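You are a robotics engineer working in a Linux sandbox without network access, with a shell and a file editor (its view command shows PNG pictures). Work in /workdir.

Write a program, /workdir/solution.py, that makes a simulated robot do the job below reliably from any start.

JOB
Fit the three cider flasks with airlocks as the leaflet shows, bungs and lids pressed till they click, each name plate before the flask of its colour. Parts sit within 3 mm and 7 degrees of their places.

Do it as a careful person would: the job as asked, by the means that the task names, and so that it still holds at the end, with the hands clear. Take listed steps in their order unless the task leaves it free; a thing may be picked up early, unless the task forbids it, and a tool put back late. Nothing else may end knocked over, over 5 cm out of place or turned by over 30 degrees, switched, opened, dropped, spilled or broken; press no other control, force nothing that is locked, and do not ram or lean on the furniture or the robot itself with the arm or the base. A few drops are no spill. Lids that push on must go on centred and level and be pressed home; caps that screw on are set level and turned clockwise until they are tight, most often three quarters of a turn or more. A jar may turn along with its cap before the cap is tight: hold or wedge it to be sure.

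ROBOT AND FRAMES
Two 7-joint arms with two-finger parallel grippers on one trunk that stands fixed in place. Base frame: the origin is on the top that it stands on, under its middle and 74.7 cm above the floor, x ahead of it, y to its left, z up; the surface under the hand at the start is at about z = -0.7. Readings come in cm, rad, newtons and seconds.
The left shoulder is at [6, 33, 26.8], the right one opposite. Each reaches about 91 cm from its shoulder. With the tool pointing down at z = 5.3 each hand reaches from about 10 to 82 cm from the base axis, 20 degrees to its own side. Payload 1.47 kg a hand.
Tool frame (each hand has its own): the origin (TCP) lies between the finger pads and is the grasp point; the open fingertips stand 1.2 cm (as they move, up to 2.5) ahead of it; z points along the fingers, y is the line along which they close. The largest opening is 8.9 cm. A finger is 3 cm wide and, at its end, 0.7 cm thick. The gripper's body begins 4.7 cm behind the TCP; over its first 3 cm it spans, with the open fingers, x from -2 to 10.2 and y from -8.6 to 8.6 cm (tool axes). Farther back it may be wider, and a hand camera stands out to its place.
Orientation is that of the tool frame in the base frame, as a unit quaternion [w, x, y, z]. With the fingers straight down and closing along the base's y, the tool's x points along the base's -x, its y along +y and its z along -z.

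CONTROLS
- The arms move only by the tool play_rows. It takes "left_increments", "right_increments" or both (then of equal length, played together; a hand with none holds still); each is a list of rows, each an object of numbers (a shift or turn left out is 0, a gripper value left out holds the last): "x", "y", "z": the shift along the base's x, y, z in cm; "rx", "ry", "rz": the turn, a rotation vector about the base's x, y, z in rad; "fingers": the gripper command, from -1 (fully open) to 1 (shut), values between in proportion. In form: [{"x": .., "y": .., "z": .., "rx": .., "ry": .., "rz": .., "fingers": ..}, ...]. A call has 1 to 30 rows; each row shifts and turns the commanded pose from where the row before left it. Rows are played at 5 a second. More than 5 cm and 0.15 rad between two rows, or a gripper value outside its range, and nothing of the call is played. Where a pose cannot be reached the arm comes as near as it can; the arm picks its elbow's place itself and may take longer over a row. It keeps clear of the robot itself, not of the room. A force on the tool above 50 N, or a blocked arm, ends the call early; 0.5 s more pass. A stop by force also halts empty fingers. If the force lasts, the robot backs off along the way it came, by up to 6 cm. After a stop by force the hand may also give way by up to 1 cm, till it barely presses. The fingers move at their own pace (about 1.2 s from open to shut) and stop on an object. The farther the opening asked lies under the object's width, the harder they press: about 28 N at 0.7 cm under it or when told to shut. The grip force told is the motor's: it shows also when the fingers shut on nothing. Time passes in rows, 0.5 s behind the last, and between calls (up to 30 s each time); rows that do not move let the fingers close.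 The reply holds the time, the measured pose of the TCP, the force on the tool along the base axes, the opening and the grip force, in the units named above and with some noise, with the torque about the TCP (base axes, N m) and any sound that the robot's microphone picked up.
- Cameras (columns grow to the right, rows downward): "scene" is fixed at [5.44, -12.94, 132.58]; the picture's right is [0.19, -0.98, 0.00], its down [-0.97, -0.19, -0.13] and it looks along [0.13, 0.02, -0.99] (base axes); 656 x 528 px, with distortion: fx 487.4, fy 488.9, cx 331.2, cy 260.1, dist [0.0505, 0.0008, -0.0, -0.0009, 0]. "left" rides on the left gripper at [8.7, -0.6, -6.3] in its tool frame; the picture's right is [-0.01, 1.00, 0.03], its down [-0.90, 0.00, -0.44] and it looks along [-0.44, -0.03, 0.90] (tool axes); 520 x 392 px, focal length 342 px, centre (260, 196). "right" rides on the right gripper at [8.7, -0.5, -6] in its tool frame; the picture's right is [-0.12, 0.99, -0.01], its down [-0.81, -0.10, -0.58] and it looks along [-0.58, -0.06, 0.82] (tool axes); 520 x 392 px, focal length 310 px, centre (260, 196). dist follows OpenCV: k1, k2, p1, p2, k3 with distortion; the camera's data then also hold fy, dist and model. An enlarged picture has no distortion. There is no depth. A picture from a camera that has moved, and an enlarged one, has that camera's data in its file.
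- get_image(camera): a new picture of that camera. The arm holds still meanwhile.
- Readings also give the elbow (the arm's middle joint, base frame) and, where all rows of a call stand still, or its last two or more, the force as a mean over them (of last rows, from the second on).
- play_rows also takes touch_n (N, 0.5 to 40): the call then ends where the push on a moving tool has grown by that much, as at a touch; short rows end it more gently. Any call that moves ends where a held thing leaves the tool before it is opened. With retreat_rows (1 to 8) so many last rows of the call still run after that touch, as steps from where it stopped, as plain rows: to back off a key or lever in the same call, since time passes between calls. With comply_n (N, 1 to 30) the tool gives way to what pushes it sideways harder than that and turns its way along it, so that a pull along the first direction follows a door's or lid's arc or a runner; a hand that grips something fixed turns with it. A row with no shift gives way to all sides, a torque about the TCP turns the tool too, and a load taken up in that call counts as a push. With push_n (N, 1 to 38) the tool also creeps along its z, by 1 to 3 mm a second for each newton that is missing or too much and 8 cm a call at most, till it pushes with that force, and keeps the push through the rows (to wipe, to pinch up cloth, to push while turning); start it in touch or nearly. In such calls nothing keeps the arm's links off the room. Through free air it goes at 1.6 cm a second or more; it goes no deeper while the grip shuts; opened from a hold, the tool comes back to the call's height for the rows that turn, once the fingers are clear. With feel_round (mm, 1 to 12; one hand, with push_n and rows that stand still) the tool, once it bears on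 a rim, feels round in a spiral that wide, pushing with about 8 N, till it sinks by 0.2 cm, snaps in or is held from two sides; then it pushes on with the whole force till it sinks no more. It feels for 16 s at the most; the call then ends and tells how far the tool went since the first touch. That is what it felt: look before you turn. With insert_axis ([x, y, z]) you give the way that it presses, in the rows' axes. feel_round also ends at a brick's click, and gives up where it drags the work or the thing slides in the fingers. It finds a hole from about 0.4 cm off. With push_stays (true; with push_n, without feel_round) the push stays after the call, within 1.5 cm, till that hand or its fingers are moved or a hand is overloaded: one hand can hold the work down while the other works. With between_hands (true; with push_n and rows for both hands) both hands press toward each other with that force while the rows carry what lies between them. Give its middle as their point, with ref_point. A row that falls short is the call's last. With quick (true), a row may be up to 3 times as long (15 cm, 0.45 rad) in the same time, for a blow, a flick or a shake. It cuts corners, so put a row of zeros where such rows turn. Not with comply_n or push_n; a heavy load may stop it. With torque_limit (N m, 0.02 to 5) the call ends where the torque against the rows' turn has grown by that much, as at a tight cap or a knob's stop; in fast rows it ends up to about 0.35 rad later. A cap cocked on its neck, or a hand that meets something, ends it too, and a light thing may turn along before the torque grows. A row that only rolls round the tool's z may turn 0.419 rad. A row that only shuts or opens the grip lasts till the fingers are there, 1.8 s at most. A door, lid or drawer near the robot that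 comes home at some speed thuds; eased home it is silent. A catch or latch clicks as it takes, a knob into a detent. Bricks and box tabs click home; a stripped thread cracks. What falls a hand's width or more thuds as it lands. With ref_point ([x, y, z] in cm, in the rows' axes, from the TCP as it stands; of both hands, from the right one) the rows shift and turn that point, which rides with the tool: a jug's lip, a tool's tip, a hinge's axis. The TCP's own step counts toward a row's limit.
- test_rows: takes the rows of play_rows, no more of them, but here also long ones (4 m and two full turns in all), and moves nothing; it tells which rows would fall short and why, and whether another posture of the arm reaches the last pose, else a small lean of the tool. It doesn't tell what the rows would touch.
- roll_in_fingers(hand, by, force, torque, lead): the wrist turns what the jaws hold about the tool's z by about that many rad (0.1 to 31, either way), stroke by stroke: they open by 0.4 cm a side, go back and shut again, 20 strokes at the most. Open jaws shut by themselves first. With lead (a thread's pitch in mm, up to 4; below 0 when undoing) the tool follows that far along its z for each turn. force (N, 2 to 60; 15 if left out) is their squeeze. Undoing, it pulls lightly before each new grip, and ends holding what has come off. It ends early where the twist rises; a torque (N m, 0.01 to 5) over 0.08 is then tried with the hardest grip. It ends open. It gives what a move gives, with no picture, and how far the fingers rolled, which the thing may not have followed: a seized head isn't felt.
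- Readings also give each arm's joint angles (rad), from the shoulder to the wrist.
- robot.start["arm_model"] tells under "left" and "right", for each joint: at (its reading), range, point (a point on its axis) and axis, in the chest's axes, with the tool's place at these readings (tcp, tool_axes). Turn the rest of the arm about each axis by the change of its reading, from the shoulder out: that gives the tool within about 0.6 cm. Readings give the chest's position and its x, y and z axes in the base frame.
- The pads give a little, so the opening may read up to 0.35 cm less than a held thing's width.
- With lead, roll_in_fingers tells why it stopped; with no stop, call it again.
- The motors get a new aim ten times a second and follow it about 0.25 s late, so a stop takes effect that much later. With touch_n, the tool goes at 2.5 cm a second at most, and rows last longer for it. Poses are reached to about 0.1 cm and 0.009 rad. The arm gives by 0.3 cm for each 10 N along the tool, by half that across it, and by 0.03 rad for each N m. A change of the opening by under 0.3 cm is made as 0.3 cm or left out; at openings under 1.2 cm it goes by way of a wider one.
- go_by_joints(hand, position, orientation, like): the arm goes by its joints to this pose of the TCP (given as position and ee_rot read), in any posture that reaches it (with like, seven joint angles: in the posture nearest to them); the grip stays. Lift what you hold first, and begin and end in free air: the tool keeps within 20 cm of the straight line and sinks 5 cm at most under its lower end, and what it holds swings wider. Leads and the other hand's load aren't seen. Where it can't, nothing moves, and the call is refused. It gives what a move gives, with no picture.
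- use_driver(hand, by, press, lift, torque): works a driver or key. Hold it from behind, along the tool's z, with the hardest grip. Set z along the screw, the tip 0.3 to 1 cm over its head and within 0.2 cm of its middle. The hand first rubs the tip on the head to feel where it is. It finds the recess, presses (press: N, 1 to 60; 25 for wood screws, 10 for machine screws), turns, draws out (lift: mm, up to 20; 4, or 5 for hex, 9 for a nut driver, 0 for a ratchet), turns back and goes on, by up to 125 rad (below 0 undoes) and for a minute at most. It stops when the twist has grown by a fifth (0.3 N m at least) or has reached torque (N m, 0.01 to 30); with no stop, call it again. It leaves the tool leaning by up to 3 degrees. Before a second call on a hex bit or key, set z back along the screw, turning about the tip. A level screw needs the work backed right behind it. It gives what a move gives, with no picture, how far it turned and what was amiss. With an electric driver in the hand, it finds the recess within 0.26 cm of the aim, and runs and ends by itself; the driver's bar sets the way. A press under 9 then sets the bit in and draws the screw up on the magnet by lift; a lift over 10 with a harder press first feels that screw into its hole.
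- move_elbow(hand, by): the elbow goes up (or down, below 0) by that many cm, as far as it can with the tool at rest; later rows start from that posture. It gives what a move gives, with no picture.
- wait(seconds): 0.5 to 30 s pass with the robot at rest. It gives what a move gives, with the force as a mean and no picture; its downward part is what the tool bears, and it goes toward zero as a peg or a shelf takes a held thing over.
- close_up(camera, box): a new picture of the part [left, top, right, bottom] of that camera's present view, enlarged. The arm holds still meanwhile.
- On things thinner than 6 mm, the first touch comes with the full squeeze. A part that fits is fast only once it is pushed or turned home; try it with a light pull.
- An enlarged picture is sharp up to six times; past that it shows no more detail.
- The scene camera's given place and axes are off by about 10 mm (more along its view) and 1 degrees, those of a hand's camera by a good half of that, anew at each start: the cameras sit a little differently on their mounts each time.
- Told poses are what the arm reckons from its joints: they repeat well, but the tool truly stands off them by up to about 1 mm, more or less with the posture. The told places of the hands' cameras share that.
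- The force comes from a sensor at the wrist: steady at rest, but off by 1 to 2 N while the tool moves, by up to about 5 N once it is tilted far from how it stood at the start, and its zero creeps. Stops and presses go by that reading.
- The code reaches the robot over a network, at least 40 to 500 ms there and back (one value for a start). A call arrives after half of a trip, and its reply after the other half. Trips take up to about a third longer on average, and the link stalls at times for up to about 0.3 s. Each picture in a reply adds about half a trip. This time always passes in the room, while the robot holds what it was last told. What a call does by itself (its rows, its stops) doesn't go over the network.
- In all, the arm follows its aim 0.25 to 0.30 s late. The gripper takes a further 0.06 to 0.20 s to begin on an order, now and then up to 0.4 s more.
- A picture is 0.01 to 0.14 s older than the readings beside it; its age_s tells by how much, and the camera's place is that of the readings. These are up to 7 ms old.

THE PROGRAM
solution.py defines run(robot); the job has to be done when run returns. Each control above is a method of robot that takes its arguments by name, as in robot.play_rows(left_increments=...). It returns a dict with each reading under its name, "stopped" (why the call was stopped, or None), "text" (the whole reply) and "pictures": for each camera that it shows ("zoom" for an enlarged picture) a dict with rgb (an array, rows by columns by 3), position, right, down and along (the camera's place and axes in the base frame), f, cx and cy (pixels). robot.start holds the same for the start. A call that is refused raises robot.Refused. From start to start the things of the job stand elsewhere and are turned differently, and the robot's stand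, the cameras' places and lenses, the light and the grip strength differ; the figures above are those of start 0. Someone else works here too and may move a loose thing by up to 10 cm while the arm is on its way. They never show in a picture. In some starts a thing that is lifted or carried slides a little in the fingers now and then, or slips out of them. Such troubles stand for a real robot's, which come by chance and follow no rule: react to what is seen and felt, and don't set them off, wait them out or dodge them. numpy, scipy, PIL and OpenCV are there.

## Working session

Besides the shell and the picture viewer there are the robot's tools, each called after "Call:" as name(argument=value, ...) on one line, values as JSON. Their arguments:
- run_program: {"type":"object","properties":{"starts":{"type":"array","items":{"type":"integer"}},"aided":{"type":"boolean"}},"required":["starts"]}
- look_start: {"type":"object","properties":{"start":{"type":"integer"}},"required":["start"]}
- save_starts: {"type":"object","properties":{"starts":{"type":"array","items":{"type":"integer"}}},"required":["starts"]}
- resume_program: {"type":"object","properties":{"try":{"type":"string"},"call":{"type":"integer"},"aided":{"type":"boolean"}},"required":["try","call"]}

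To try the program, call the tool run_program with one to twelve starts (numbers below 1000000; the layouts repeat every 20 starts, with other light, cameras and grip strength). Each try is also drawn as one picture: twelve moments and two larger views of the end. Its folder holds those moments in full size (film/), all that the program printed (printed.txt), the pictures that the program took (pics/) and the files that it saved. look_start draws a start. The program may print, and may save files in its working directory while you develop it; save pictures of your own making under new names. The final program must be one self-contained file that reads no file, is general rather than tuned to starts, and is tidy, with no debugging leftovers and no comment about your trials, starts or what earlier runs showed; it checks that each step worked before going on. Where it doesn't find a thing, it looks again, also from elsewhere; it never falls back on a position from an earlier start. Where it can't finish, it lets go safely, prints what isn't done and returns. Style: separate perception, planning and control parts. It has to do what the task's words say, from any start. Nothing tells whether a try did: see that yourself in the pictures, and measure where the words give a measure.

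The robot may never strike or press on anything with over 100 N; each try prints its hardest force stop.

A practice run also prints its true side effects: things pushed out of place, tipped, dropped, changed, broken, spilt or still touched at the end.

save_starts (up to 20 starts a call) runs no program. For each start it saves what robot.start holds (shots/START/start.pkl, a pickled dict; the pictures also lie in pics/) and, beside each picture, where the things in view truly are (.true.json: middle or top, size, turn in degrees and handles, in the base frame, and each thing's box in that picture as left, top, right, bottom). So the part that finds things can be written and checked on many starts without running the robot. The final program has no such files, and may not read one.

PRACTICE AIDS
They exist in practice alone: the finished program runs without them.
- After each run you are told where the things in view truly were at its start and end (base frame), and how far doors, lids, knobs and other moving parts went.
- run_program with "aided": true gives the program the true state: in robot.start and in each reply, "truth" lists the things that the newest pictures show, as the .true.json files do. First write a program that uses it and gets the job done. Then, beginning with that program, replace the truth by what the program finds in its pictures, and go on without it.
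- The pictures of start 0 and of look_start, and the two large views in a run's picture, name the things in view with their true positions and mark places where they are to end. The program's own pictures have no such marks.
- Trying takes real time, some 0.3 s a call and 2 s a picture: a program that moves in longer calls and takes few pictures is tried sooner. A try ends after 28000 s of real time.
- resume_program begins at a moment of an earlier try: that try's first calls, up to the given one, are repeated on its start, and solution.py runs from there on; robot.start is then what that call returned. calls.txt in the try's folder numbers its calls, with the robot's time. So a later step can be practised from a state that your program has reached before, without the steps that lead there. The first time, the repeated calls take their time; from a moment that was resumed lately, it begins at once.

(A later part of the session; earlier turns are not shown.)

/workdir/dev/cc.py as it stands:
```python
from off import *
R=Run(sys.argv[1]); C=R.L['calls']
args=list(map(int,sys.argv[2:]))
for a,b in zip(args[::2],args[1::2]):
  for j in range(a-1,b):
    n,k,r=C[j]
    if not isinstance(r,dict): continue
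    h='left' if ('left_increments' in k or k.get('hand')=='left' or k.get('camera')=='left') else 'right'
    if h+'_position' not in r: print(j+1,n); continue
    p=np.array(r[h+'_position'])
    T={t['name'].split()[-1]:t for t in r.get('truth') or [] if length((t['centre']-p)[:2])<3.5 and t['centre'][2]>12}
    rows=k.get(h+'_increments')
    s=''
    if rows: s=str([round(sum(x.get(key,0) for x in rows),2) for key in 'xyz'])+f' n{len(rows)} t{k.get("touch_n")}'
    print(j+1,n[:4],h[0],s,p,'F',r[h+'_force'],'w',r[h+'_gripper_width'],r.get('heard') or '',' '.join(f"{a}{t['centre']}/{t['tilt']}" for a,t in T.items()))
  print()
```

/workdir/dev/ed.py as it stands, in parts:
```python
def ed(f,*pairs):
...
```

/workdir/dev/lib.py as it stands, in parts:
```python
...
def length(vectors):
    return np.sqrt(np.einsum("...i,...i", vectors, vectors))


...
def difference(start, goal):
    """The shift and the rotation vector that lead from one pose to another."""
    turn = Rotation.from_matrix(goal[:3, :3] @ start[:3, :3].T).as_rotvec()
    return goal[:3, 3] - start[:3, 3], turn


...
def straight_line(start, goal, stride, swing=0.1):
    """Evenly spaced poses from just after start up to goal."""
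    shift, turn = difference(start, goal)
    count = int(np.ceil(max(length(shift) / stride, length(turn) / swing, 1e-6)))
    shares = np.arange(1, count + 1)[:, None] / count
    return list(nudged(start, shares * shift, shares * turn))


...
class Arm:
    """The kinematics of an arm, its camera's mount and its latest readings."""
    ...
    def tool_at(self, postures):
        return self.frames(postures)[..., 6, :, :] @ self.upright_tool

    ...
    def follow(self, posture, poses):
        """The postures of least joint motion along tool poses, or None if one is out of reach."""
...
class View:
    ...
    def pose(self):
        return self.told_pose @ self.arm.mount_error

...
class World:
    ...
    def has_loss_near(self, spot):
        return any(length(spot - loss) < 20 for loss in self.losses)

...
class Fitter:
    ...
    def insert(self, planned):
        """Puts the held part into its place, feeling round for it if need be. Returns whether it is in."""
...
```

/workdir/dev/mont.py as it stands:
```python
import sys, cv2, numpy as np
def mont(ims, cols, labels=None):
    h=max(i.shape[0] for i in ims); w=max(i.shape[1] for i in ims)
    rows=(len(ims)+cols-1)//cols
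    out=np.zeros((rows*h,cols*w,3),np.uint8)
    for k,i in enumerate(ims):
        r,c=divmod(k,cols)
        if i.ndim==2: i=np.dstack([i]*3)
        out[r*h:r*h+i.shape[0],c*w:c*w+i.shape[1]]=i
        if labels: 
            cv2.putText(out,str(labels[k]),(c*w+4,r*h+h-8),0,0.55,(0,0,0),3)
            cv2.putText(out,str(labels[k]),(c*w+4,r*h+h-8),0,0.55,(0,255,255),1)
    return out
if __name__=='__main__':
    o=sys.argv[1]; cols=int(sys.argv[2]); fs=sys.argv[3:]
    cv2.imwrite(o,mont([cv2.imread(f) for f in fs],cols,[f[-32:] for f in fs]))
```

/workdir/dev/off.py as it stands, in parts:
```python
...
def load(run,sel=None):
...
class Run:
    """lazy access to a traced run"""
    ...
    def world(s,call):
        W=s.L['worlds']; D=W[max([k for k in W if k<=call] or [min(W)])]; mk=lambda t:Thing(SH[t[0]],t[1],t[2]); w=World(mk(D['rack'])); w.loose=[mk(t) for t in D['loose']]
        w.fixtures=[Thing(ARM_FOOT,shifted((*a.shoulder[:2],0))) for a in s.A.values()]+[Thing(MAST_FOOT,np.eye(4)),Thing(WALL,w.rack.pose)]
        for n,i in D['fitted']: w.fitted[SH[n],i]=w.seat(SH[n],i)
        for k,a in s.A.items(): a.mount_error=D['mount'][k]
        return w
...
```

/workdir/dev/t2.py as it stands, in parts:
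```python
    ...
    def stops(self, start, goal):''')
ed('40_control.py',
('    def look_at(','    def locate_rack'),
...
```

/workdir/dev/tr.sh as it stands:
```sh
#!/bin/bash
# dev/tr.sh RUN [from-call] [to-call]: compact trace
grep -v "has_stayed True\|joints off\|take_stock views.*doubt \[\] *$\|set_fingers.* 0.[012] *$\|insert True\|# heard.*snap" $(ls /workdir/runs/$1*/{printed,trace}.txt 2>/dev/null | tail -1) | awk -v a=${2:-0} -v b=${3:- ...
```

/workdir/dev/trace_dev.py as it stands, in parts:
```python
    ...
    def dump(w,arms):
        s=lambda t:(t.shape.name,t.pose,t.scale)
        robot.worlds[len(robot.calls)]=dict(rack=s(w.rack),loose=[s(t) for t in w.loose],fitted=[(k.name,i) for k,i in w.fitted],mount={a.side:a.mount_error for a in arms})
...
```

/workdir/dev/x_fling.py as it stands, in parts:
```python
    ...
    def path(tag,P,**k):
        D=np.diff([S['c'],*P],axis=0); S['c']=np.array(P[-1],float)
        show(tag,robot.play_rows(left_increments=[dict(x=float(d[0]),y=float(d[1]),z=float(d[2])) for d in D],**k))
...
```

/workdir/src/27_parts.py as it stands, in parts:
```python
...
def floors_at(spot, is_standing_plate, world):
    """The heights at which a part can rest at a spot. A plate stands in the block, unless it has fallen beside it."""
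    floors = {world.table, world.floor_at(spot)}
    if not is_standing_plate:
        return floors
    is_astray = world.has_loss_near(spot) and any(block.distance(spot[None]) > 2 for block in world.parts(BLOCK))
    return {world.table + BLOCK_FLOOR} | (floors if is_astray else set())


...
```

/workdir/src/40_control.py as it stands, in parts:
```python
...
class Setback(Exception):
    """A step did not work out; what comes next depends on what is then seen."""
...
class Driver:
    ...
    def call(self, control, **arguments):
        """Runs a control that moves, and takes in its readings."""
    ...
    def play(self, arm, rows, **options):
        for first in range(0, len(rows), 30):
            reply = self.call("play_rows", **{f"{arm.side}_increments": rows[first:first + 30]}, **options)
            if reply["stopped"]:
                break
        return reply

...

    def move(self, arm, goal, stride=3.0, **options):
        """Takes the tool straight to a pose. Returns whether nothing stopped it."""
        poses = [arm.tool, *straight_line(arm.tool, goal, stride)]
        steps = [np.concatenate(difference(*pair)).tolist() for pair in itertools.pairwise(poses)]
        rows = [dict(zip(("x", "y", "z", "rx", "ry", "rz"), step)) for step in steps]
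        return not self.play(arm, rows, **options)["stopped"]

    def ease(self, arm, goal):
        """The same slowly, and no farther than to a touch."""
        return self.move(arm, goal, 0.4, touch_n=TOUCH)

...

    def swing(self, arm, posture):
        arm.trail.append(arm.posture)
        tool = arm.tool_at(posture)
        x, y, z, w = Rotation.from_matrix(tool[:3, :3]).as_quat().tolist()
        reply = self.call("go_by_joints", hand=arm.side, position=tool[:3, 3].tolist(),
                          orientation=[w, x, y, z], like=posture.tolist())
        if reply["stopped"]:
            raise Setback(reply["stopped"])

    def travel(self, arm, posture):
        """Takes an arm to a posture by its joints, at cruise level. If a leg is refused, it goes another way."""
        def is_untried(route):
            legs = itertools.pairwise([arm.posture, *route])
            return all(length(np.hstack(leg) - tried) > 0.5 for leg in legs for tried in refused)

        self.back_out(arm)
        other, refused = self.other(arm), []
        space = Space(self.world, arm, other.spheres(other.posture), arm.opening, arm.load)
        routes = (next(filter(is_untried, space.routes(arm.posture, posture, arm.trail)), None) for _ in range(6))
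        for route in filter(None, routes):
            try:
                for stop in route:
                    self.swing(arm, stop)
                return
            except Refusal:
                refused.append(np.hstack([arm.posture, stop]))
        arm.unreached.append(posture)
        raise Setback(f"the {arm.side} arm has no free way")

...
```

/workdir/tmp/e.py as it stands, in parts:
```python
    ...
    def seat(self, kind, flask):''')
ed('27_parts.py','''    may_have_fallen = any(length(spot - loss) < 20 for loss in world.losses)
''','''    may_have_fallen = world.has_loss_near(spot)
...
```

```bash
cd /workdir/dev; cat > /tmp/t4.py <<'E'
import sys; sys.path.insert(0,'/workdir/dev')
from off import *
import os
np.set_printoptions(precision=2,suppress=True,linewidth=200)
D=[]
for d in sorted(glob.glob('/workdir/runs/0[45]*')):
    if not os.path.exists(d+'/log.pkl'): continue
    try: L=pickle.load(open(d+'/log.pkl','rb'))
    except Exception: continue
    if 'calls' not in L or 'arm_model' not in L['start']: continue
    A={k:Arm(k,L['start']) for k in('left','right')}; last=L['start']
    for i,c in enumerate(L['calls']):
        ok=isinstance(c[2],dict) and 'left_position' in c[2]
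        if c[0]=='go_by_joints':
            h=c[1]['hand']; q0=np.array(last[h+'_joint angles']); q1=np.array(c[1]['like'])
            T=A[h].tool_at(np.linspace(q0,q1,15))
            D.append(dict(run=d[-12:],i=i,h=h,ok=ok,q0=q0,q1=q1,q2=np.array(c[2][h+'_joint angles']) if ok else None,load=last[h+'_gripper_force']>4,T=T,msg='' if ok else str(c[2])))
        if ok: last=c[2]
pickle.dump(D,open('/tmp/gbj.pkl','wb'))
print(len(D),sum(not d['ok'] for d in D))
for name,f in (('cross',lambda d:d['q0'][5]*d['q1'][5]<0),('neg start',lambda d:d['q0'][5]<0),('neg goal',lambda d:d['q1'][5]<0),('goal J6<1.1',lambda d:d['q1'][5]<1.1),('goal J6<1.1 & |J2|<.4',lambda d:d['q1'][5]<1.1 and abs(d['q1'][1])<.4),('|J2|<.4',lambda d:abs(d['q1'][1])<.4),('load',lambda d:d['load'])):
    S=[d for d in D if f(d)]; print(name,len(S),sum(not d['ok'] for d in S))
for d in D:
    if not d['ok'] and '220' not in d['run']: print(d['run'],d['i'],d['h'][0],int(d['load']),d['q0'],d['q1'],d['msg'][-40:])
E
python /tmp/t4.py
```

```text
4373 62
cross 41 28
neg start 45 16
neg goal 44 16
goal J6<1.1 411 42
goal J6<1.1 & |J2|<.4 240 40
|J2|<.4 2905 56
load 1036 50
042_start121 31 l 0 [ 0.27 -0.34  0.55  0.9  -0.31  0.8   0.88] [ 0.73 -0.75  0.85  0.77 -0.44  0.8   0.82] it found no way there; nothing moved
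042_start132 187 r 1 [-2.2  -0.08  1.24  1.8   0.43  2.17 -0.08] [-2.27  0.28  1.66  1.69  0.19  1.94 -2.29] it found no way there; nothing moved
042_start132 190 r 1 [-2.01 -0.03  1.32  1.66  0.31  2.   -1.2 ] [-2.27  0.28  1.66  1.69  0.19  1.94 -2.29] it found no way there; nothing moved
043_start124 80 r 1 [ 1.11  0.46 -2.19  1.86  0.37  1.56  1.92] [ 1.16 -0.14 -1.14  1.4   0.69  1.4  -0.2 ] it found no way there; nothing moved
043_start124 81 r 1 [ 1.11  0.46 -2.19  1.86  0.37  1.56  1.92] [ 1.16 -0.14 -1.14  1.4   0.69  1.4  -0.2 ] it found no way there; nothing moved
043_start124 82 r 1 [ 1.11  0.46 -2.19  1.86  0.37  1.56  1.92] [ 1.16 -0.14 -1.14  1.4   0.69  1.4  -0.2 ] it found no way there; nothing moved
043_start124 136 r 1 [ 0.28 -0.11 -1.8   1.73 -0.04  0.58 -0.65] [ 1.08 -0.05 -1.54  1.54  0.61  1.03 -0.9 ] it found no way there; nothing moved
043_start127 201 l 1 [-0.65 -0.33  0.73  1.34 -0.86  0.65  0.9 ] [-0.07 -0.09  0.76  2.06 -1.85 -0.4   1.71] it found no way there; nothing moved
043_start127 203 l 1 [-0.39 -0.18  0.8   1.67 -1.4   0.1   1.41] [-0.07 -0.09  0.76  2.06 -1.85 -0.4   1.71] it found no way there; nothing moved
044_start130 66 r 0 [ 0.68  0.35  2.54  1.47 -0.15  1.64 -1.18] [ 0.42  1.19  2.75  0.82  0.09  2.54 -2.04] it found no way there; nothing moved
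044_start133 76 l 1 [-1.35  0.38  2.38  2.15  0.03  0.67 -0.5 ] [-0.57 -0.02  1.37  1.49  0.51  0.83 -1.49] it found no way there; nothing moved
044_start133 77 l 1 [-1.35  0.38  2.38  2.15  0.03  0.67 -0.5 ] [-0.57 -0.02  1.37  1.49  0.51  0.83 -1.49] it found no way there; nothing moved
045_start130 37 l 0 [-0.16 -0.56  0.11  0.94 -0.22  1.54 -0.13] [ 1.01 -1.    0.28  0.86 -0.44  1.15 -0.27] it found no way there; nothing moved
045_start131 6 l 0 [ 1.2  -0.67 -0.06  2.16  0.01  1.4  -1.54] [ 0.77  0.29  0.32  1.09  0.    1.74 -0.76] it found no way there; nothing moved
045_start131 8 l 0 [ 0.99 -0.14  0.21  1.62  0.08  1.6  -1.14] [ 0.77  0.29  0.32  1.09  0.    1.74 -0.76] it found no way there; nothing moved
045_start131 10 l 0 [ 0.98  0.08  0.23  1.39  0.12  1.7  -0.95] [ 0.77  0.29  0.32  1.09  0.    1.74 -0.76] it found no way there; nothing moved
045_start135 78 r 1 [ 0.29  0.01 -0.49  1.64 -1.57  0.48  2.18] [ 0.74 -0.19 -0.41  1.87 -2.09 -0.28  2.16] it found no way there; nothing moved
045_start135 79 r 1 [ 0.29  0.01 -0.49  1.64 -1.57  0.48  2.18] [ 0.55 -0.18 -0.2   1.84 -2.11 -0.31  2.25] it found no way there; nothing moved
045_start135 80 r 1 [ 0.29  0.01 -0.49  1.64 -1.57  0.48  2.18] [ 0.69 -0.26 -0.15  1.85 -2.05 -0.29  2.15] it found no way there; nothing moved
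045_start135 107 r 1 [ 0.58 -0.01 -0.77  1.65 -1.58  0.47  2.2 ] [ 0.75 -0.2  -0.41  1.87 -2.09 -0.28  2.17] it found no way there; nothing moved
045_start135 108 r 1 [ 0.58 -0.01 -0.77  1.65 -1.58  0.47  2.2 ] [ 0.69 -0.18 -0.34  1.84 -2.11 -0.31  2.26] it found no way there; nothing moved
045_start135 374 r 1 [ 1.26  0.07  0.05  1.65 -0.01  2.25 -0.37] [ 1.18  0.25 -0.25  1.4  -0.36  2.18  2.53] it found no way there; nothing moved
/046_start96 344 r 1 [ 1.92  0.07 -0.61  1.59 -0.41  2.41  0.56] [ 1.83  0.61 -1.66  1.98 -0.26  2.3   2.25] it found no way there; nothing moved
/048_start85 95 l 1 [ 2.62 -0.23 -1.67  1.76  0.05  1.09  2.33] [ 0.61 -0.17 -0.83  1.38  0.02  1.51  1.17] it found no way there; nothing moved
/048_start85 96 l 1 [ 2.62 -0.23 -1.67  1.76  0.05  1.09  2.33] [ 0.53 -0.15 -0.77  1.34  0.01  1.5   1.24] it found no way there; nothing moved
051_start210 39 l 0 [-0.17 -0.55  0.12  0.93 -0.23  1.52 -0.14] [ 1.01 -1.    0.28  0.86 -0.44  1.14 -0.28] it found no way there; nothing moved
051_start212 107 r 1 [ 0.65  0.59 -1.81  1.75  0.04  2.16  2.34] [ 0.58  0.13 -1.24  1.46  0.04  2.04  0.51] it found no way there; nothing moved
051_start212 108 r 1 [ 0.65  0.59 -1.81  1.75  0.04  2.16  2.34] [ 0.58  0.13 -1.24  1.46  0.04  2.04  0.51] it found no way there; nothing moved
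051_start212 109 r 1 [ 0.65  0.59 -1.81  1.75  0.04  2.16  2.34] [ 0.58  0.13 -1.24  1.46  0.04  2.04  0.51] it found no way there; nothing moved
051_start213 75 l 1 [-1.34  0.38  2.38  2.15  0.03  0.68 -0.49] [-0.57 -0.02  1.36  1.48  0.5   0.83 -1.48] it found no way there; nothing moved
051_start213 76 l 1 [-1.34  0.38  2.38  2.15  0.03  0.68 -0.49] [-0.57 -0.02  1.36  1.48  0.5   0.83 -1.48] it found no way there; nothing moved
051_start213 272 l 0 [-1.3  -0.1  -0.08  1.   -0.01  2.02  0.01] [-1.37 -0.05  0.24  1.36 -0.64  1.02  0.41] it found no way there; nothing moved
051_start213 273 l 0 [-1.3  -0.1  -0.08  1.   -0.01  2.02  0.01] [-1.46 -0.01  0.46  1.53 -0.99  0.48  0.72] it found no way there; nothing moved
051_start213 274 l 0 [-1.3  -0.1  -0.08  1.   -0.01  2.02  0.01] [-1.43 -0.03  0.42  1.59 -1.    0.45  0.74] it found no way there; nothing moved
051_start215 80 r 1 [ 0.62  0.   -0.82  1.65 -1.58  0.47  2.21] [ 0.75 -0.2  -0.41  1.87 -2.09 -0.28  2.16] it found no way there; nothing moved
051_start215 81 r 1 [ 0.62  0.   -0.82  1.65 -1.58  0.47  2.21] [ 0.71 -0.18 -0.36  1.85 -2.12 -0.31  2.26] it found no way there; nothing moved
051_start217 312 l 0 [-0.36 -0.52  0.09  0.92 -0.23  1.51 -0.08] [ 0.58 -0.95  0.27  0.83 -0.44  1.   -0.18] it found no way there; nothing moved
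052_start212 135 r 1 [ 0.66  0.59 -1.82  1.75  0.04  2.16  2.33] [ 0.12 -0.25 -1.34  1.68  0.34  2.51 -0.07] it found no way there; nothing moved
053_start212 135 r 1 [ 0.66  0.59 -1.81  1.75  0.04  2.16  2.34] [ 0.12 -0.25 -1.34  1.68  0.34  2.51 -0.06] it found no way there; nothing moved
054_start224 136 r 1 [ 0.29 -0.11 -1.81  1.73 -0.03  0.58 -0.66] [ 1.07 -0.05 -1.54  1.54  0.62  1.03 -0.92] it found no way there; nothing moved
054_start227 216 l 1 [-0.67 -0.34  0.74  1.35 -0.84  0.65  0.89] [-0.07 -0.09  0.76  2.06 -1.84 -0.41  1.71] it found no way there; nothing moved
054_start227 218 l 1 [-0.36 -0.21  0.75  1.7  -1.36  0.13  1.31] [-0.07 -0.09  0.76  2.06 -1.84 -0.41  1.71] it found no way there; nothing moved
054_start235 81 r 1 [ 0.68  0.02 -0.91  1.64 -1.55  0.46  2.18] [ 0.73 -0.19 -0.41  1.87 -2.09 -0.29  2.16] it found no way there; nothing moved
054_start235 82 r 1 [ 0.68  0.02 -0.91  1.64 -1.55  0.46  2.18] [ 0.85 -0.26 -0.37  2.01 -2.09 -0.74  2.06] it found no way there; nothing moved
054_start235 84 r 1 [ 0.62 -0.15 -0.69  1.65 -1.75  0.07  2.18] [ 0.78 -0.27 -0.38  1.87 -2.19 -0.48  2.16] it found no way there; nothing moved
054_start235 86 r 1 [ 0.66 -0.29 -0.59  1.7  -1.8  -0.2   2.06] [ 0.89 -0.4  -0.03  2.09 -2.61 -1.04  2.13] it found no way there; nothing moved
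```

```bash
cd /workdir/dev; cat > /tmp/t4.py <<'E'
import sys; sys.path.insert(0,'/workdir/dev')
from off import *
np.set_printoptions(precision=2,suppress=True,linewidth=200)
D=pickle.load(open('/tmp/gbj.pkl','rb')); R=Run('054_start220'); A=R.A
out=[]
for d in D:
    if not d['ok']:
        a=A[d['h']]; P=a.follow(d['q0'],a.tool_at(np.linspace(d['q0'],d['q1'],30)))
        T=d['T']; tilt_=np.degrees(np.arccos(-T[:,2,2])); rel=np.degrees(np.arccos(np.clip(T[:,2,:3]@T[0,2,:3],-1,1)))
        out.append(f"{d['run'][-3:]}:{int(d['load'])} {-1 if P is None else length(P[-1]-d['q1']):.2f} r{rel.max():.0f}/{rel[-1]:.0f}")
print(' | '.join(out))
S=[d for d in D if d['load']]
ex=np.array([(lambda r:(r.max(),r.max()-r[-1]))(np.degrees(np.arccos(np.clip(d['T'][:,2,:3]@d['T'][0,2,:3],-1,1)))) for d in S]); ok=np.array([d['ok'] for d in S])
for lo,hi in ((0,10),(10,20),(20,30),(30,40),(40,50),(50,60),(60,180)):
    m=(ex[:,0]>=lo)&(ex[:,0]<hi); print(lo,hi,m.sum(),(~ok[m]).sum())
print(np.percentile([length(d['q2']-d['q1']) for d in D if d['ok']],[50,90,99,100]))
E
python /tmp/t4.py
```

```text
121:0 0.27 r35/35 | 132:1 0.25 r83/83 | 132:1 0.48 r44/44 | 124:1 1.07 r52/52 | 124:1 1.07 r52/52 | 124:1 1.07 r52/52 | 124:1 0.51 r26/26 | 127:1 -1.00 r37/37 | 127:1 0.30 r32/32 | 130:0 0.39 r44/44 | 133:1 0.65 r38/38 | 133:1 0.65 r38/38 | 130:0 0.75 r56/56 | 131:0 0.45 r17/17 | 131:0 0.24 r4/4 | 131:0 0.24 r4/4 | 135:1 0.09 r24/24 | 135:1 0.11 r22/22 | 135:1 0.04 r24/24 | 135:1 0.17 r24/24 | 135:1 0.24 r22/22 | 135:1 0.12 r91/90 | t96:1 0.48 r103/103 | t85:1 1.06 r32/32 | t85:1 1.13 r33/33 | 210:0 0.75 r55/55 | 212:1 0.16 r64/64 | 212:1 0.16 r64/64 | 212:1 0.16 r64/64 | 213:1 0.61 r38/38 | 213:1 0.61 r38/38 | 213:0 0.21 r47/47 | 213:0 0.42 r66/66 | 213:0 0.36 r65/65 | 215:1 0.22 r24/24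 | 215:1 0.26 r21/21 | 217:0 0.62 r61/61 | 212:1 1.09 r105/99 | 212:1 1.15 r105/99 | 220:0 0.21 r47/47 | 220:1 0.16 r31/27 | 220:1 0.11 r25/25 | 220:1 0.06 r40/40 | 220:1 0.15 r12/6 | 220:1 0.03 r57/57 | 220:1 0.04 r11/8 | 220:1 0.04 r10/10 | 220:1 0.17 r26/26 | 220:1 0.14 r14/14 | 220:1 0.42 r45/45 | 220:1 0.09 r99/99 | 220:1 0.10 r94/94 | 220:1 0.08 r108/108 | 220:1 0.45 r111/111 | 220:1 -1.00 r115/115 | 224:1 0.50 r26/26 | 227:1 -1.00 r36/36 | 227:1 0.28 r32/32 | 235:1 0.30 r24/24 | 235:1 0.01 r26/26 | 235:1 0.14 r28/28 | 235:1 0.13 r61/61
0 10 673 0
10 20 116 4
20 30 99 14
30 40 45 11
40 50 31 3
50 60 14 4
60 180 58 14
[0.04 0.14 0.59 4.14]
```

```bash
cd /workdir/dev; cat > /tmp/e1.py <<'E'
from ed import ed
ed('40_control.py',('''    def move(self, arm, goal, stride=3.0, **options):''','''    def ease(self'''),
'''    def trace(self, arm, poses, **options):
        """Takes the tool along a row of poses, from the first one. Returns whether nothing stopped it."""
        steps = [np.concatenate(difference(*pair)).tolist() for pair in itertools.pairwise(poses)]
        rows = [dict(zip(("x", "y", "z", "rx", "ry", "rz"), step)) for step in steps]
        return not self.play(arm, rows, **options)["stopped"]

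    def move(self, arm, goal, stride=3.0, **options):
        """The same straight to a pose."""
        return self.trace(arm, [arm.tool, *straight_line(arm.tool, goal, stride)], **options)

''',
('''    def swing(self, arm, posture):''','''    def travel(self'''),
'''    def swing(self, arm, posture):
        """Makes one joint motion. If it is refused, the tool is led along its track, provided the joints follow."""
        arm.trail.append(arm.posture)
        sweep = np.linspace(arm.posture, posture, 2 + int(np.abs(posture - arm.posture).sum() / 0.05))
        track = arm.tool_at(sweep)
        x, y, z, w = Rotation.from_matrix(track[-1, :3, :3]).as_quat().tolist()
        try:
            unhindered = not self.call("go_by_joints", hand=arm.side, position=track[-1, :3, 3].tolist(),
                                       orientation=[w, x, y, z], like=posture.tolist())["stopped"]
        except Refusal:
            followed = arm.follow(arm.posture, track)
            if followed is None or length(followed - sweep).max() > 0.3:
                raise
            unhindered = self.trace(arm, track) and length(arm.posture - posture) < 0.6
        if not unhindered:
            raise Setback(f"the {arm.side} arm is held up on its way")

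''')
E
PYTHONPATH=. python /tmp/e1.py; cat x_dev.py; cd ..; python dev/build.py dev/x_dev.py; cd tmp; timeout 500 python ../dev/dry.py 3 2>&1 | tail -5
```

```text
_run = run
def run(robot):
    import sys; sys.path.insert(0,'/workdir/dev')
    from rec import Rec, watchdog
    import trace_dev
    watchdog(2700); out=sys.stdout; sys.stdout=open('trace.txt','w')
    try:
        robot=Rec(robot); trace_dev.install(globals(),robot)
        try: _run(robot)
        finally: robot.save()
    finally:
        sys.stdout.close(); sys.stdout=out
        print(''.join(l for l in open('trace.txt') if l[0].isalpha()),end='')
2596 lines
 463    0 set_fingers 1.50 -> 1.50 0 
 465    0 sink 40 -> 0.00 side [-0.02  0.01] clicks 6 
 465    0 press_home None clicks 6 
All three flasks are fitted.
470 15.637575387954712
```

```bash
cd /workdir; cat dev/prep.py; python dev/cc.py 054_start237 44 52 2>&1 | cut -c1-160 || true; cd dev; python cc.py 054_start237 44 52 | cut -c1-160; ./tr.sh 054_start237 30 52 | cut -c1-160
```

```text
"""python dev/prep.py RUN CALL [N]: prepares a resume with the logged world; it stops after N more parts are fitted"""
import sys,glob,pickle
L=pickle.load(open(glob.glob(f'/workdir/runs/{sys.argv[1]}*')[0]+'/log.pkl','rb')); c=int(sys.argv[2]); W=L['worlds'] or {}; k=max([k for k in W if k<=c],default=None)
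pickle.dump(dict(start=L['start'],call=c,world=W.get(k),more=int((sys.argv+[99])[3])),open('/workdir/tmp/resume.pkl','wb')); print('world from call',k)
44 play r [0.09, 0.13, 1.88] n1 tNone [ 34.31 -68.97   6.9 ] F [-0.6, -0.7, -1.0] w 0.81  
45 play r [0.09, -4.65, 6.01] n3 tNone [ 34.41 -73.64  12.89] F [-0.9, -0.2, -1.1] w 0.78  
46 play r [-5.78, 8.24, 23.54] n9 tNone [ 28.61 -65.32  36.48] F [-0.9, -0.2, -1.2] w 0.78  plate[28.6, -63.4, 33.4]/1
47 go_b r  [ 37.41 -33.24  38.28] F [0.0, 0.0, -0.3] w 0.78  plate[35.4, -33.4, 35.0]/65
48 go_b r  [ 24.9  -16.55  36.81] F [0.3, 0.0, 1.0] w 0.0 thud 
49 wait r  [ 24.93 -16.61  36.84] F [0.1, 0.3, 0.9] w 0.0  
50 go_b r  [ 29.66 -11.36  36.36] F [0.4, 0.5, 0.6] w 0.0  
51 get_image
52 go_b r  [16.28 -7.41 34.31] F [0.6, 0.4, 0.5] w 0.0  

44 play r [0.09, 0.13, 1.88] n1 tNone [ 34.31 -68.97   6.9 ] F [-0.6, -0.7, -1.0] w 0.81  
45 play r [0.09, -4.65, 6.01] n3 tNone [ 34.41 -73.64  12.89] F [-0.9, -0.2, -1.1] w 0.78  
46 play r [-5.78, 8.24, 23.54] n9 tNone [ 28.61 -65.32  36.48] F [-0.9, -0.2, -1.2] w 0.78  plate[28.6, -63.4, 33.4]/1
47 go_b r  [ 37.41 -33.24  38.28] F [0.0, 0.0, -0.3] w 0.78  plate[35.4, -33.4, 35.0]/65
48 go_b r  [ 24.9  -16.55  36.81] F [0.3, 0.0, 1.0] w 0.0 thud 
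49 wait r  [ 24.93 -16.61  36.84] F [0.1, 0.3, 0.9] w 0.0  
50 go_b r  [ 29.66 -11.36  36.36] F [0.4, 0.5, 0.6] w 0.0  
51 get_image
52 go_b r  [16.28 -7.41 34.31] F [0.6, 0.4, 0.5] w 0.0  

 31 95 sink 6.0 -> 0.15 c0 
 33 99 calibrate [31.88 -19.97 -0.85] 0.971 0.71 
 33 99 ==== right yellow@[34.25 -67.03 1.99]/0 w0.8 tilt 38->38 seat True (2s)
 38 110 follow_up yellow@[34.14 -67.12 1.99]/0 err[0.04 -0.02 0.09]/0 s0.87 l0.70
 43 120 set_fingers -0.42 -> 0.81 28.1 
 # heard 48 thud
Setback: the yellow has left the fingers.
 51 135 look_at [25.51 -18.05 1.15] 
```

```bash
cd /workdir; python dev/prep.py 054_start237 49 3; grep -n "resume" -A12 dev/trace_dev.py | head -50
```

```text
world from call 33
47:    if robot.resumed and robot.resumed['world']:
48:        D=robot.resumed['world']; SH={s.name:s for s in [G['RACK']]+G['FURNITURE']+G['KINDS']}; mk=lambda t:Thing(SH[t[0]],t[1],t[2])
49-        def survey(s):
50-            w=s.world; w.rack=mk(D['rack']); w.loose=[mk(t) for t in D['loose']]
51-            w.fixtures=[Thing(G['ARM_FOOT'],G['shifted'](a.shoulder*(1,1,0))) for a in s.arms]+[Thing(G['MAST_FOOT'],np.eye(4)),Thing(G['WALL'],w.rack.pose)]
52-            for n,i in D['fitted']: w.fitted[SH[n],i]=w.seat(SH[n],i)
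53-            for a in s.arms: a.mount_error=D['mount'][a.side]; a.parking=G['parking'](w,a)
54-            return G['PLATES']
55-        G['Scout'].survey=survey; fill=G['Job'].fill
56:        G['Job'].fill=lambda j,*a:fill(j,*a) if len(j.world.fitted)<len(D['fitted'])+robot.resumed['more'] else None
```

Call:
resume_program(try="054_start237", call=49, aided=true)

```text
start 237: the program ran to its end; ended at 463 s after 181 calls; force stops 0; side effects: none; picture: runs/059_start237/film.png
truly, at the start (base frame, cm): airlock cup middle [9.9, -9.5, 2.9], turned -121.0 degrees; airlock bell middle [61.8, -26.9, 0.9], turned 48.0 degrees; red name plate middle [33.8, -59.5, 1.9], turned -86.0 degrees; airlock cup middle [11.9, 13.2, 2.9], turned 89.0 degrees; airlock bell middle [16.3, 6.8, 0.9], turned 24.0 degrees; yellow name plate middle [34.1, -67.1, 1.9], turned -88.0 degrees; airlock cup middle [17.5, -23.7, 2.9], turned 122.0 degrees; airlock bell middle [49.9, -26.9, 0.9], turned 129.0 degrees; green name plate middle [33.5, -51.9, 1.9], turned 92.0 degrees; rubber bung middle [40.4, 7.0, 0.6], turned 19.0 degrees; airlock lid middle [45.2, -3.2, 0.3], turned 54.0 degrees; rubber bung middle [49.9, -48.8, 0.6], turned -123.0 degrees; airlock lid middle [21.2, -44.7, 0.3], turned -92.0 degrees; rubber bung middle [46.4, 17.1, 0.6], turned 149.0 degrees; airlock lid middle [62.1, -36.5, 0.3], turned 127.0 degrees; airlock rest middle [27.0, 12.6, 1.8], turned -83.0 degrees
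truly, at the end (base frame, cm): airlock cup middle [9.9, -9.5, 2.9], turned -121.0 degrees; airlock bell middle [61.8, -26.9, 0.9], turned 48.0 degrees; red name plate middle [23.1, -9.1, 1.8], turned -80.0 degrees; airlock cup middle [5.5, 21.2, 1.2], turned -134.0 degrees; airlock bell middle [15.2, 13.5, 0.9], turned 83.0 degrees; yellow name plate middle [25.1, -21.2, 1.9], turned -81.0 degrees; airlock cup middle [17.5, -23.7, 2.9], turned 122.0 degrees; airlock bell middle [49.9, -26.9, 0.9], turned 129.0 degrees; green name plate middle [27.1, -33.2, 1.8], turned 100.0 degrees; rubber bung middle [40.4, 7.0, 0.6], turned 19.0 degrees; airlock lid middle [45.2, -3.2, 0.3], turned 54.0 degrees; rubber bung middle [49.9, -48.8, 0.6], turned -123.0 degrees; airlock lid middle [21.2, -44.7, 0.3], turned -92.0 degrees; rubber bung middle [46.4, 17.1, 0.6], turned 149.0 degrees; airlock lid middle [62.1, -36.5, 0.3], turned 127.0 degrees
Setback: the yellow name plate does not lie as it was seen.
Setback: the red name plate has left the fingers.
Not done: the bung of the left flask, the cup of the left flask, the bell of the left flask, the lid of the left flask, the bung of the middle flask, the cup of the middle flask, the bell of the middle flask, the lid of the middle flask, the bung of the right flask, the cup of the right flask, the bell of the right flask, the lid of the right flask.
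```

```bash
cd /workdir/dev; ./tr.sh 059_start237 | cut -c1-150 | head -60
```

```text
 52 135 ==== right yellow@[34.25 -67.03 1.99]/0 w0.8 tilt 38->38 seat True (2s)
 56 148 follow_up yellow@[34.25 -67.03 1.99]/0 s0.87 l0.00
Setback: the yellow does not lie as it was seen.
 59 154 look_at [34.25 -67.03 1.15] 
 61 158 look_at [34.25 -67.03 1.15] 
 63 162 look_at [55.08 -50.54 0.15] 
 65 165 look_at [15.69 -81.52 0.15] 
 67 169 look_at [51.45 -41.01 0.15] 
 70 176 look_at [30.28 24.38 0.15] 
 70 176 take_stock views 6 missing [('yellow', 1)] doubt [yellow@[16.03 10.29 1.99]/0] 
 75 188 look_at [16.03 10.29 1.99] 
 75 188 take_stock views 7 missing [('yellow', 1)] doubt [yellow@[15.67 9.89 1.99]/0] 
 77 192 look_at [15.67 9.89 1.99] 
 79 198 ==== left yellow@[15.64 9.85 1.99]/0 w0.8 tilt 45->45 seat True 
 84 210 follow_up yellow@[15.69 9.74 1.99]/0 err[0.19 -0.16 0.49]/90 s1.00 l0.37
 89 220 set_fingers -0.42 -> 0.81 27.9 
 98 238 sink 4.0 -> 0.52 c0 
 101 242 set_fingers -0.42 -> 0.81 27.9 
 102 242 find_standing moved [-0.23 0.01 0.] err[-0.07 0.14 -0.06]/90 
 102 242 rack_offset [-0.12 0.08 0.] 
 106 248 sink 4.0 -> 1.08 c0 
 107 249 sink 8.0 -> 1.09 c0 
 111 254 sink 4.0 -> 1.01 c0 
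 112 256 sink 8.0 -> 1.00 c0 
 116 260 sink 4.0 -> 1.07 c0 
 117 262 sink 8.0 -> 1.07 c0 
 121 267 sink 4.0 -> 1.07 c0 
 122 268 sink 8.0 -> 1.06 c0 
 126 273 sink 4.0 -> 1.06 c0 
 127 275 sink 8.0 -> 1.06 c0 
 131 280 sink 4.0 -> -0.03 c0 
 131 280 insert_edge_on True c0 
 132 282 sink 8 -> 0.00 c0 
 136 286 rack_offset [-0.15 0.09 0.] 
 136 286 find_seated [0.12 -0.42 0.]/0 err[0.21 -0.32 -0.03]/90 
 143 302 look_at [11.92 13.14 1.15] 
 145 304 look_at [11.92 13.14 1.15] 
 145 304 take_stock views 2 missing [] doubt [] (4s)
 147 315 ==== right red@[33.91 -59.35 1.99]/0 w4.7 tilt 0->0 seat True 
 151 323 follow_up red@[33.8 -59.55 1.99]/0 err[-0. -0.05 0.09]/0 s0.67 l0.48
 156 333 set_fingers 3.47 -> 4.74 28.4 
 # stop 158 stopped in row 3 (right hand): the held thing left the tool
Setback: the red has left the fingers.
 163 343 look_at [33.92 -59.28 1.15] 
 165 347 look_at [33.92 -59.28 1.15] 
 167 350 look_at [34.55 -74.34 1.39] 
 169 354 look_at [34.55 -74.34 1.39] 
 170 357 ==== right red@[34.56 -74.45 1.39]/0 w4.7 tilt 0->0 seat True 
 174 365 follow_up red@[34.52 -74.43 1.39]/0 err[0.02 0.07 -0.01]/0 s1.00 l0.58
 179 374 set_fingers 3.47 -> 4.66 27.3 
 187 390 find_held moved [0.12 0.01 0.11] 0.1deg err[0.03 0.06 -0.01]/1 
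 187 390 rack_offset [-0.06 -0.04 0.] 
 190 395 sink 4.0 -> 0.84 c0 
 191 396 sink 8.0 -> 0.85 c0 
 # stop 192 stopped in row 10 (right hand): it sank and bears again, or is held from two sides
 193 400 sink 8 -> 0.00 c0 
 197 404 rack_offset [0.03 -0.09 0.] 
 197 404 find_seated [0.04 0.11 0.]/0 err[0.11 0.08 0.07]/0 
 198 407 ==== right green@[33.43 -51.93 1.99]/0 w0.8 tilt 45->45 seat True 
 202 416 follow_up green@[33.45 -51.95 1.99]/0 err[0.05 -0.05 0.09]/0 s0.86 l0.62
```

View /workdir/runs/059_start237/film.png

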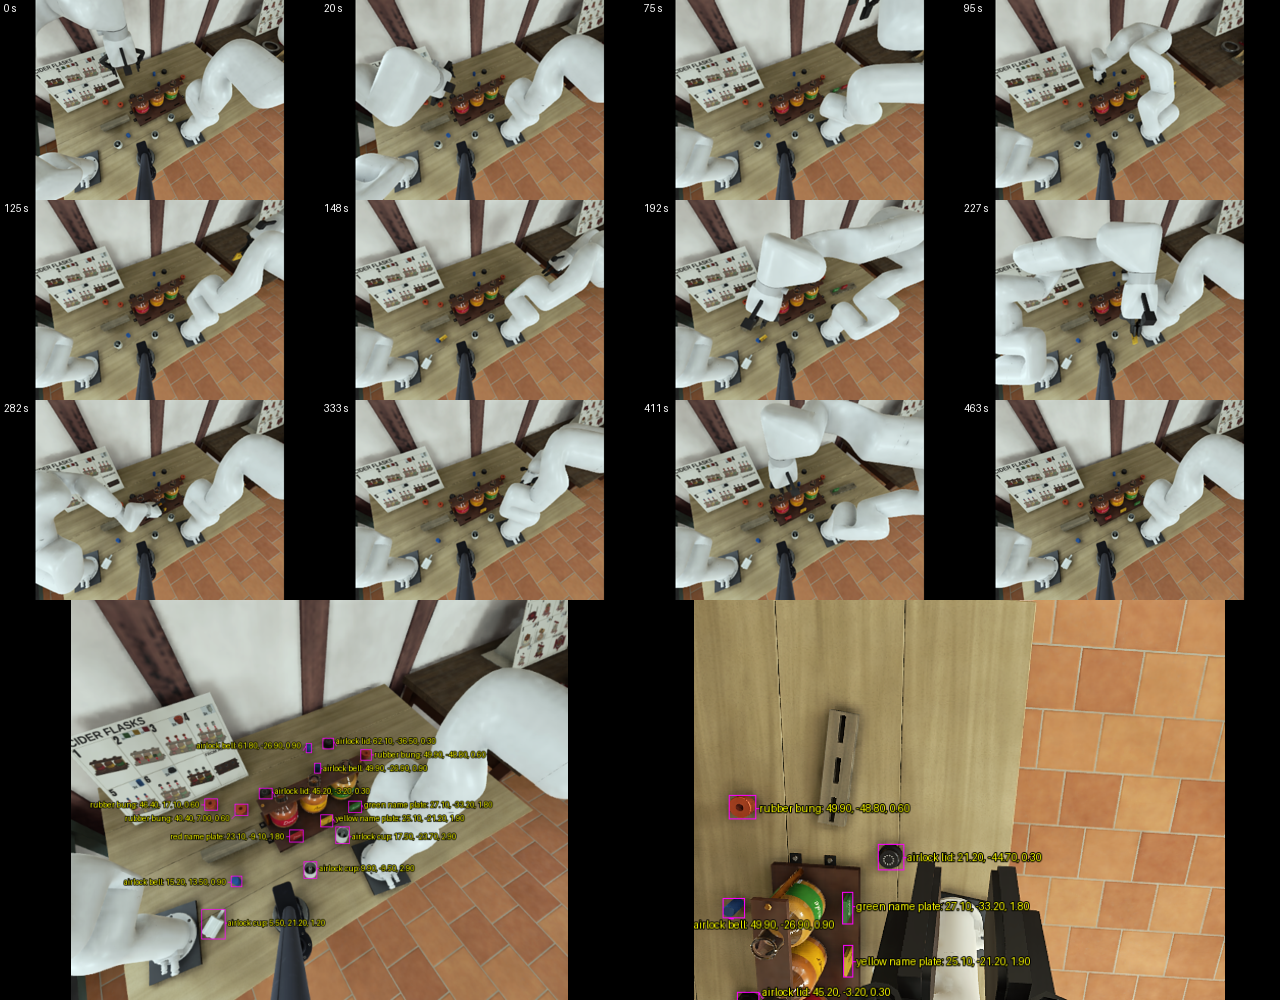

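```bash
cd /workdir/dev; cat > /tmp/e1.py <<'E'
from ed import ed
ed('27_parts.py','''    is_astray = world.has_loss_near(spot) and any(''','''    is_astray = world.losses and any(''')
E
PYTHONPATH=. python /tmp/e1.py; cd ..; python dev/build.py dev/x_dev.py; python dev/prep.py 054_start237 49 1
```

```text
2596 lines
world from call 33
```

Call:
resume_program(try="054_start237", call=49, aided=true)

```text
start 237: the program ran to its end; ended at 396 s after 125 calls; force stops 0; side effects: none; picture: runs/060_start237/film.png
truly, at the start (base frame, cm): airlock cup middle [9.9, -9.5, 2.9], turned -121.0 degrees; airlock bell middle [61.8, -26.9, 0.9], turned 48.0 degrees; red name plate middle [33.8, -59.5, 1.9], turned -86.0 degrees; airlock cup middle [11.9, 13.2, 2.9], turned 89.0 degrees; airlock bell middle [16.3, 6.8, 0.9], turned 24.0 degrees; yellow name plate middle [34.1, -67.1, 1.9], turned -88.0 degrees; airlock cup middle [17.5, -23.7, 2.9], turned 122.0 degrees; airlock bell middle [49.9, -26.9, 0.9], turned 129.0 degrees; green name plate middle [33.5, -51.9, 1.9], turned 92.0 degrees; rubber bung middle [40.4, 7.0, 0.6], turned 19.0 degrees; airlock lid middle [45.2, -3.2, 0.3], turned 54.0 degrees; rubber bung middle [49.9, -48.8, 0.6], turned -123.0 degrees; airlock lid middle [21.2, -44.7, 0.3], turned -92.0 degrees; rubber bung middle [46.4, 17.1, 0.6], turned 149.0 degrees; airlock lid middle [62.1, -36.5, 0.3], turned 127.0 degrees; airlock rest middle [27.0, 12.6, 1.8], turned -83.0 degrees
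truly, at the end (base frame, cm): airlock cup middle [9.9, -9.5, 2.9], turned -121.0 degrees; airlock bell middle [61.8, -26.9, 0.9], turned 48.0 degrees; red name plate middle [33.8, -59.5, 1.9], turned -86.0 degrees; airlock cup middle [5.5, 21.2, 1.2], turned -134.0 degrees; airlock bell middle [15.2, 13.5, 0.9], turned 83.0 degrees; yellow name plate middle [25.2, -21.2, 1.8], turned 100.0 degrees; airlock cup middle [17.5, -23.7, 2.9], turned 122.0 degrees; airlock bell middle [49.9, -26.9, 0.9], turned 129.0 degrees; green name plate middle [33.5, -51.9, 1.9], turned 92.0 degrees; rubber bung middle [40.4, 7.0, 0.6], turned 19.0 degrees; airlock lid middle [45.2, -3.2, 0.3], turned 54.0 degrees; rubber bung middle [49.9, -48.8, 0.6], turned -123.0 degrees; airlock lid middle [21.2, -44.7, 0.3], turned -92.0 degrees; rubber bung middle [46.4, 17.1, 0.6], turned 149.0 degrees; airlock lid middle [62.1, -36.5, 0.3], turned 127.0 degrees
Setback: the yellow name plate does not lie as it was seen.
Not done: the name plate of the left flask, the bung of the left flask, the cup of the left flask, the bell of the left flask, the lid of the left flask, the bung of the middle flask, the cup of the middle flask, the bell of the middle flask, the lid of the middle flask, the name plate of the right flask, the bung of the right flask, the cup of the right flask, the bell of the right flask, the lid of the right flask.
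```

```bash
cd /workdir/dev; ./tr.sh 060_start237 | cut -c1-150 | head -70
```

```text
 52 135 ==== right yellow@[34.25 -67.03 1.99]/0 w0.8 tilt 38->38 seat True 
 56 147 follow_up yellow@[34.25 -67.03 1.99]/0 err[18.75 -76.93 0.49]/90 s0.87 l0.00
Setback: the yellow does not lie as it was seen.
 59 153 look_at [34.25 -67.03 1.15] 
 61 157 look_at [34.25 -67.03 1.15] 
 63 160 look_at [55.08 -50.54 0.15] 
 65 163 look_at [15.69 -81.52 0.15] 
 67 167 look_at [51.45 -41.01 0.15] 
 70 173 look_at [30.28 24.38 0.15] 
 75 184 look_at [15.69 10.08 1.39] 
 78 190 look_at [15.69 10.08 1.39] 
 80 196 ==== left yellow@[15.65 9.75 1.39]/90 w0.8 tilt 30->30 seat False (12s)
 85 217 follow_up yellow@[15.52 10.1 1.39]/90 err[0.02 0.2 -0.11]/90 s1.00 l0.55
 90 227 set_fingers -0.39 -> 0.81 27.3 
 98 242 find_held moved [0. 0. 0.] 0.0deg err[-0.12 -0.05 0.53]/84 
 100 246 sink 4.0 -> 0.63 c0 
 101 248 sink 4.0 -> 0.63 c0 
 102 249 sink 4.0 -> 0.63 c0 
 111 267 look_at [16.38 6.72 1.15] 
 115 273 look_at [16.38 6.72 1.15] 
 118 283 ==== right yellow@[56.98 -13.71 1.49]/90 w0.8 tilt 23->67 seat False (4s)
 123 295 follow_up yellow@[56.93 -13.81 1.49]/90 err[-0.37 -0.21 -0.01]/90 s1.00 l0.50
 128 305 set_fingers -0.42 -> 0.81 27.8 
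 136 321 find_held moved [0. 0. 0.] 0.0deg err[0. -0.03 -0.35]/0 
 138 326 sink 4.0 -> -0.39 c0 
 142 332 ==== left yellow@[56.98 -13.71 1.39]/0 w4.7 tilt 0->0 seat True 
 143 335 set_fingers 5.97 -> 6.03 0.3 
 149 348 follow_up yellow@[57.04 -13.57 1.39]/0 err[0.04 0.03 -0.01]/0 s1.00 l0.55
 154 358 set_fingers 3.47 -> 4.66 28.2 
 161 374 find_held moved [-0.07 0.03 0.52] 0.1deg err[0.01 0.06 -0.04]/0 
 161 374 rack_offset [-0.1 -0.03 0.] 
 163 375 find_held moved [-0. 0. -0.] 0.1deg err[0.03 -0.03 -0.07]/0 
 163 375 rack_offset [-0.09 -0.03 0.] 
 166 381 sink 4.0 -> -0.14 c0 
 167 382 sink 8 -> 0.00 c0 
 171 386 rack_offset [-0.04 0.01 0.] 
 171 386 find_seated [0.06 -0.07 0.]/0 err[0.05 0.03 0.07]/0 
Not done: the of the left flask, the bung of the left flask, the cup of the left flask, the bell of the left flask, the lid of the left flask, the bun
 # calls 174 pics 24 sim 395 robot wall 230 own 25
```

```bash
cd /workdir; rm -f tmp/resume.pkl; rm -rf tmp/src_060; cp -r src tmp/src_060; grep -n "resume" dev/rec.py; cat dev/odd.sh
```

```text
11:        s.r=r; s.start=r.start; s.Refused=r.Refused; s.calls=[]; s.last=r.start; s.log=[]; s.wall=0; s.t0=time.time(); s.resumed=None
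13:            s.resumed=R=pickle.load(open('/workdir/tmp/resume.pkl','rb')); s.calls=[('old',{},'')]*R['call']
#!/bin/bash
# dev/odd.sh RUN...: only the unusual lines of traces
for d in "$@"; do for r in /workdir/runs/$d*; do echo "== $(basename $r)"; /workdir/dev/tr.sh $(basename $r) | grep "Setback\|# \|False\|None *$\|Giving\|Not done\|All three\|Error\|take_stock.*\[(" | grep -v "press_home" | cut -c1-130; done; done
```

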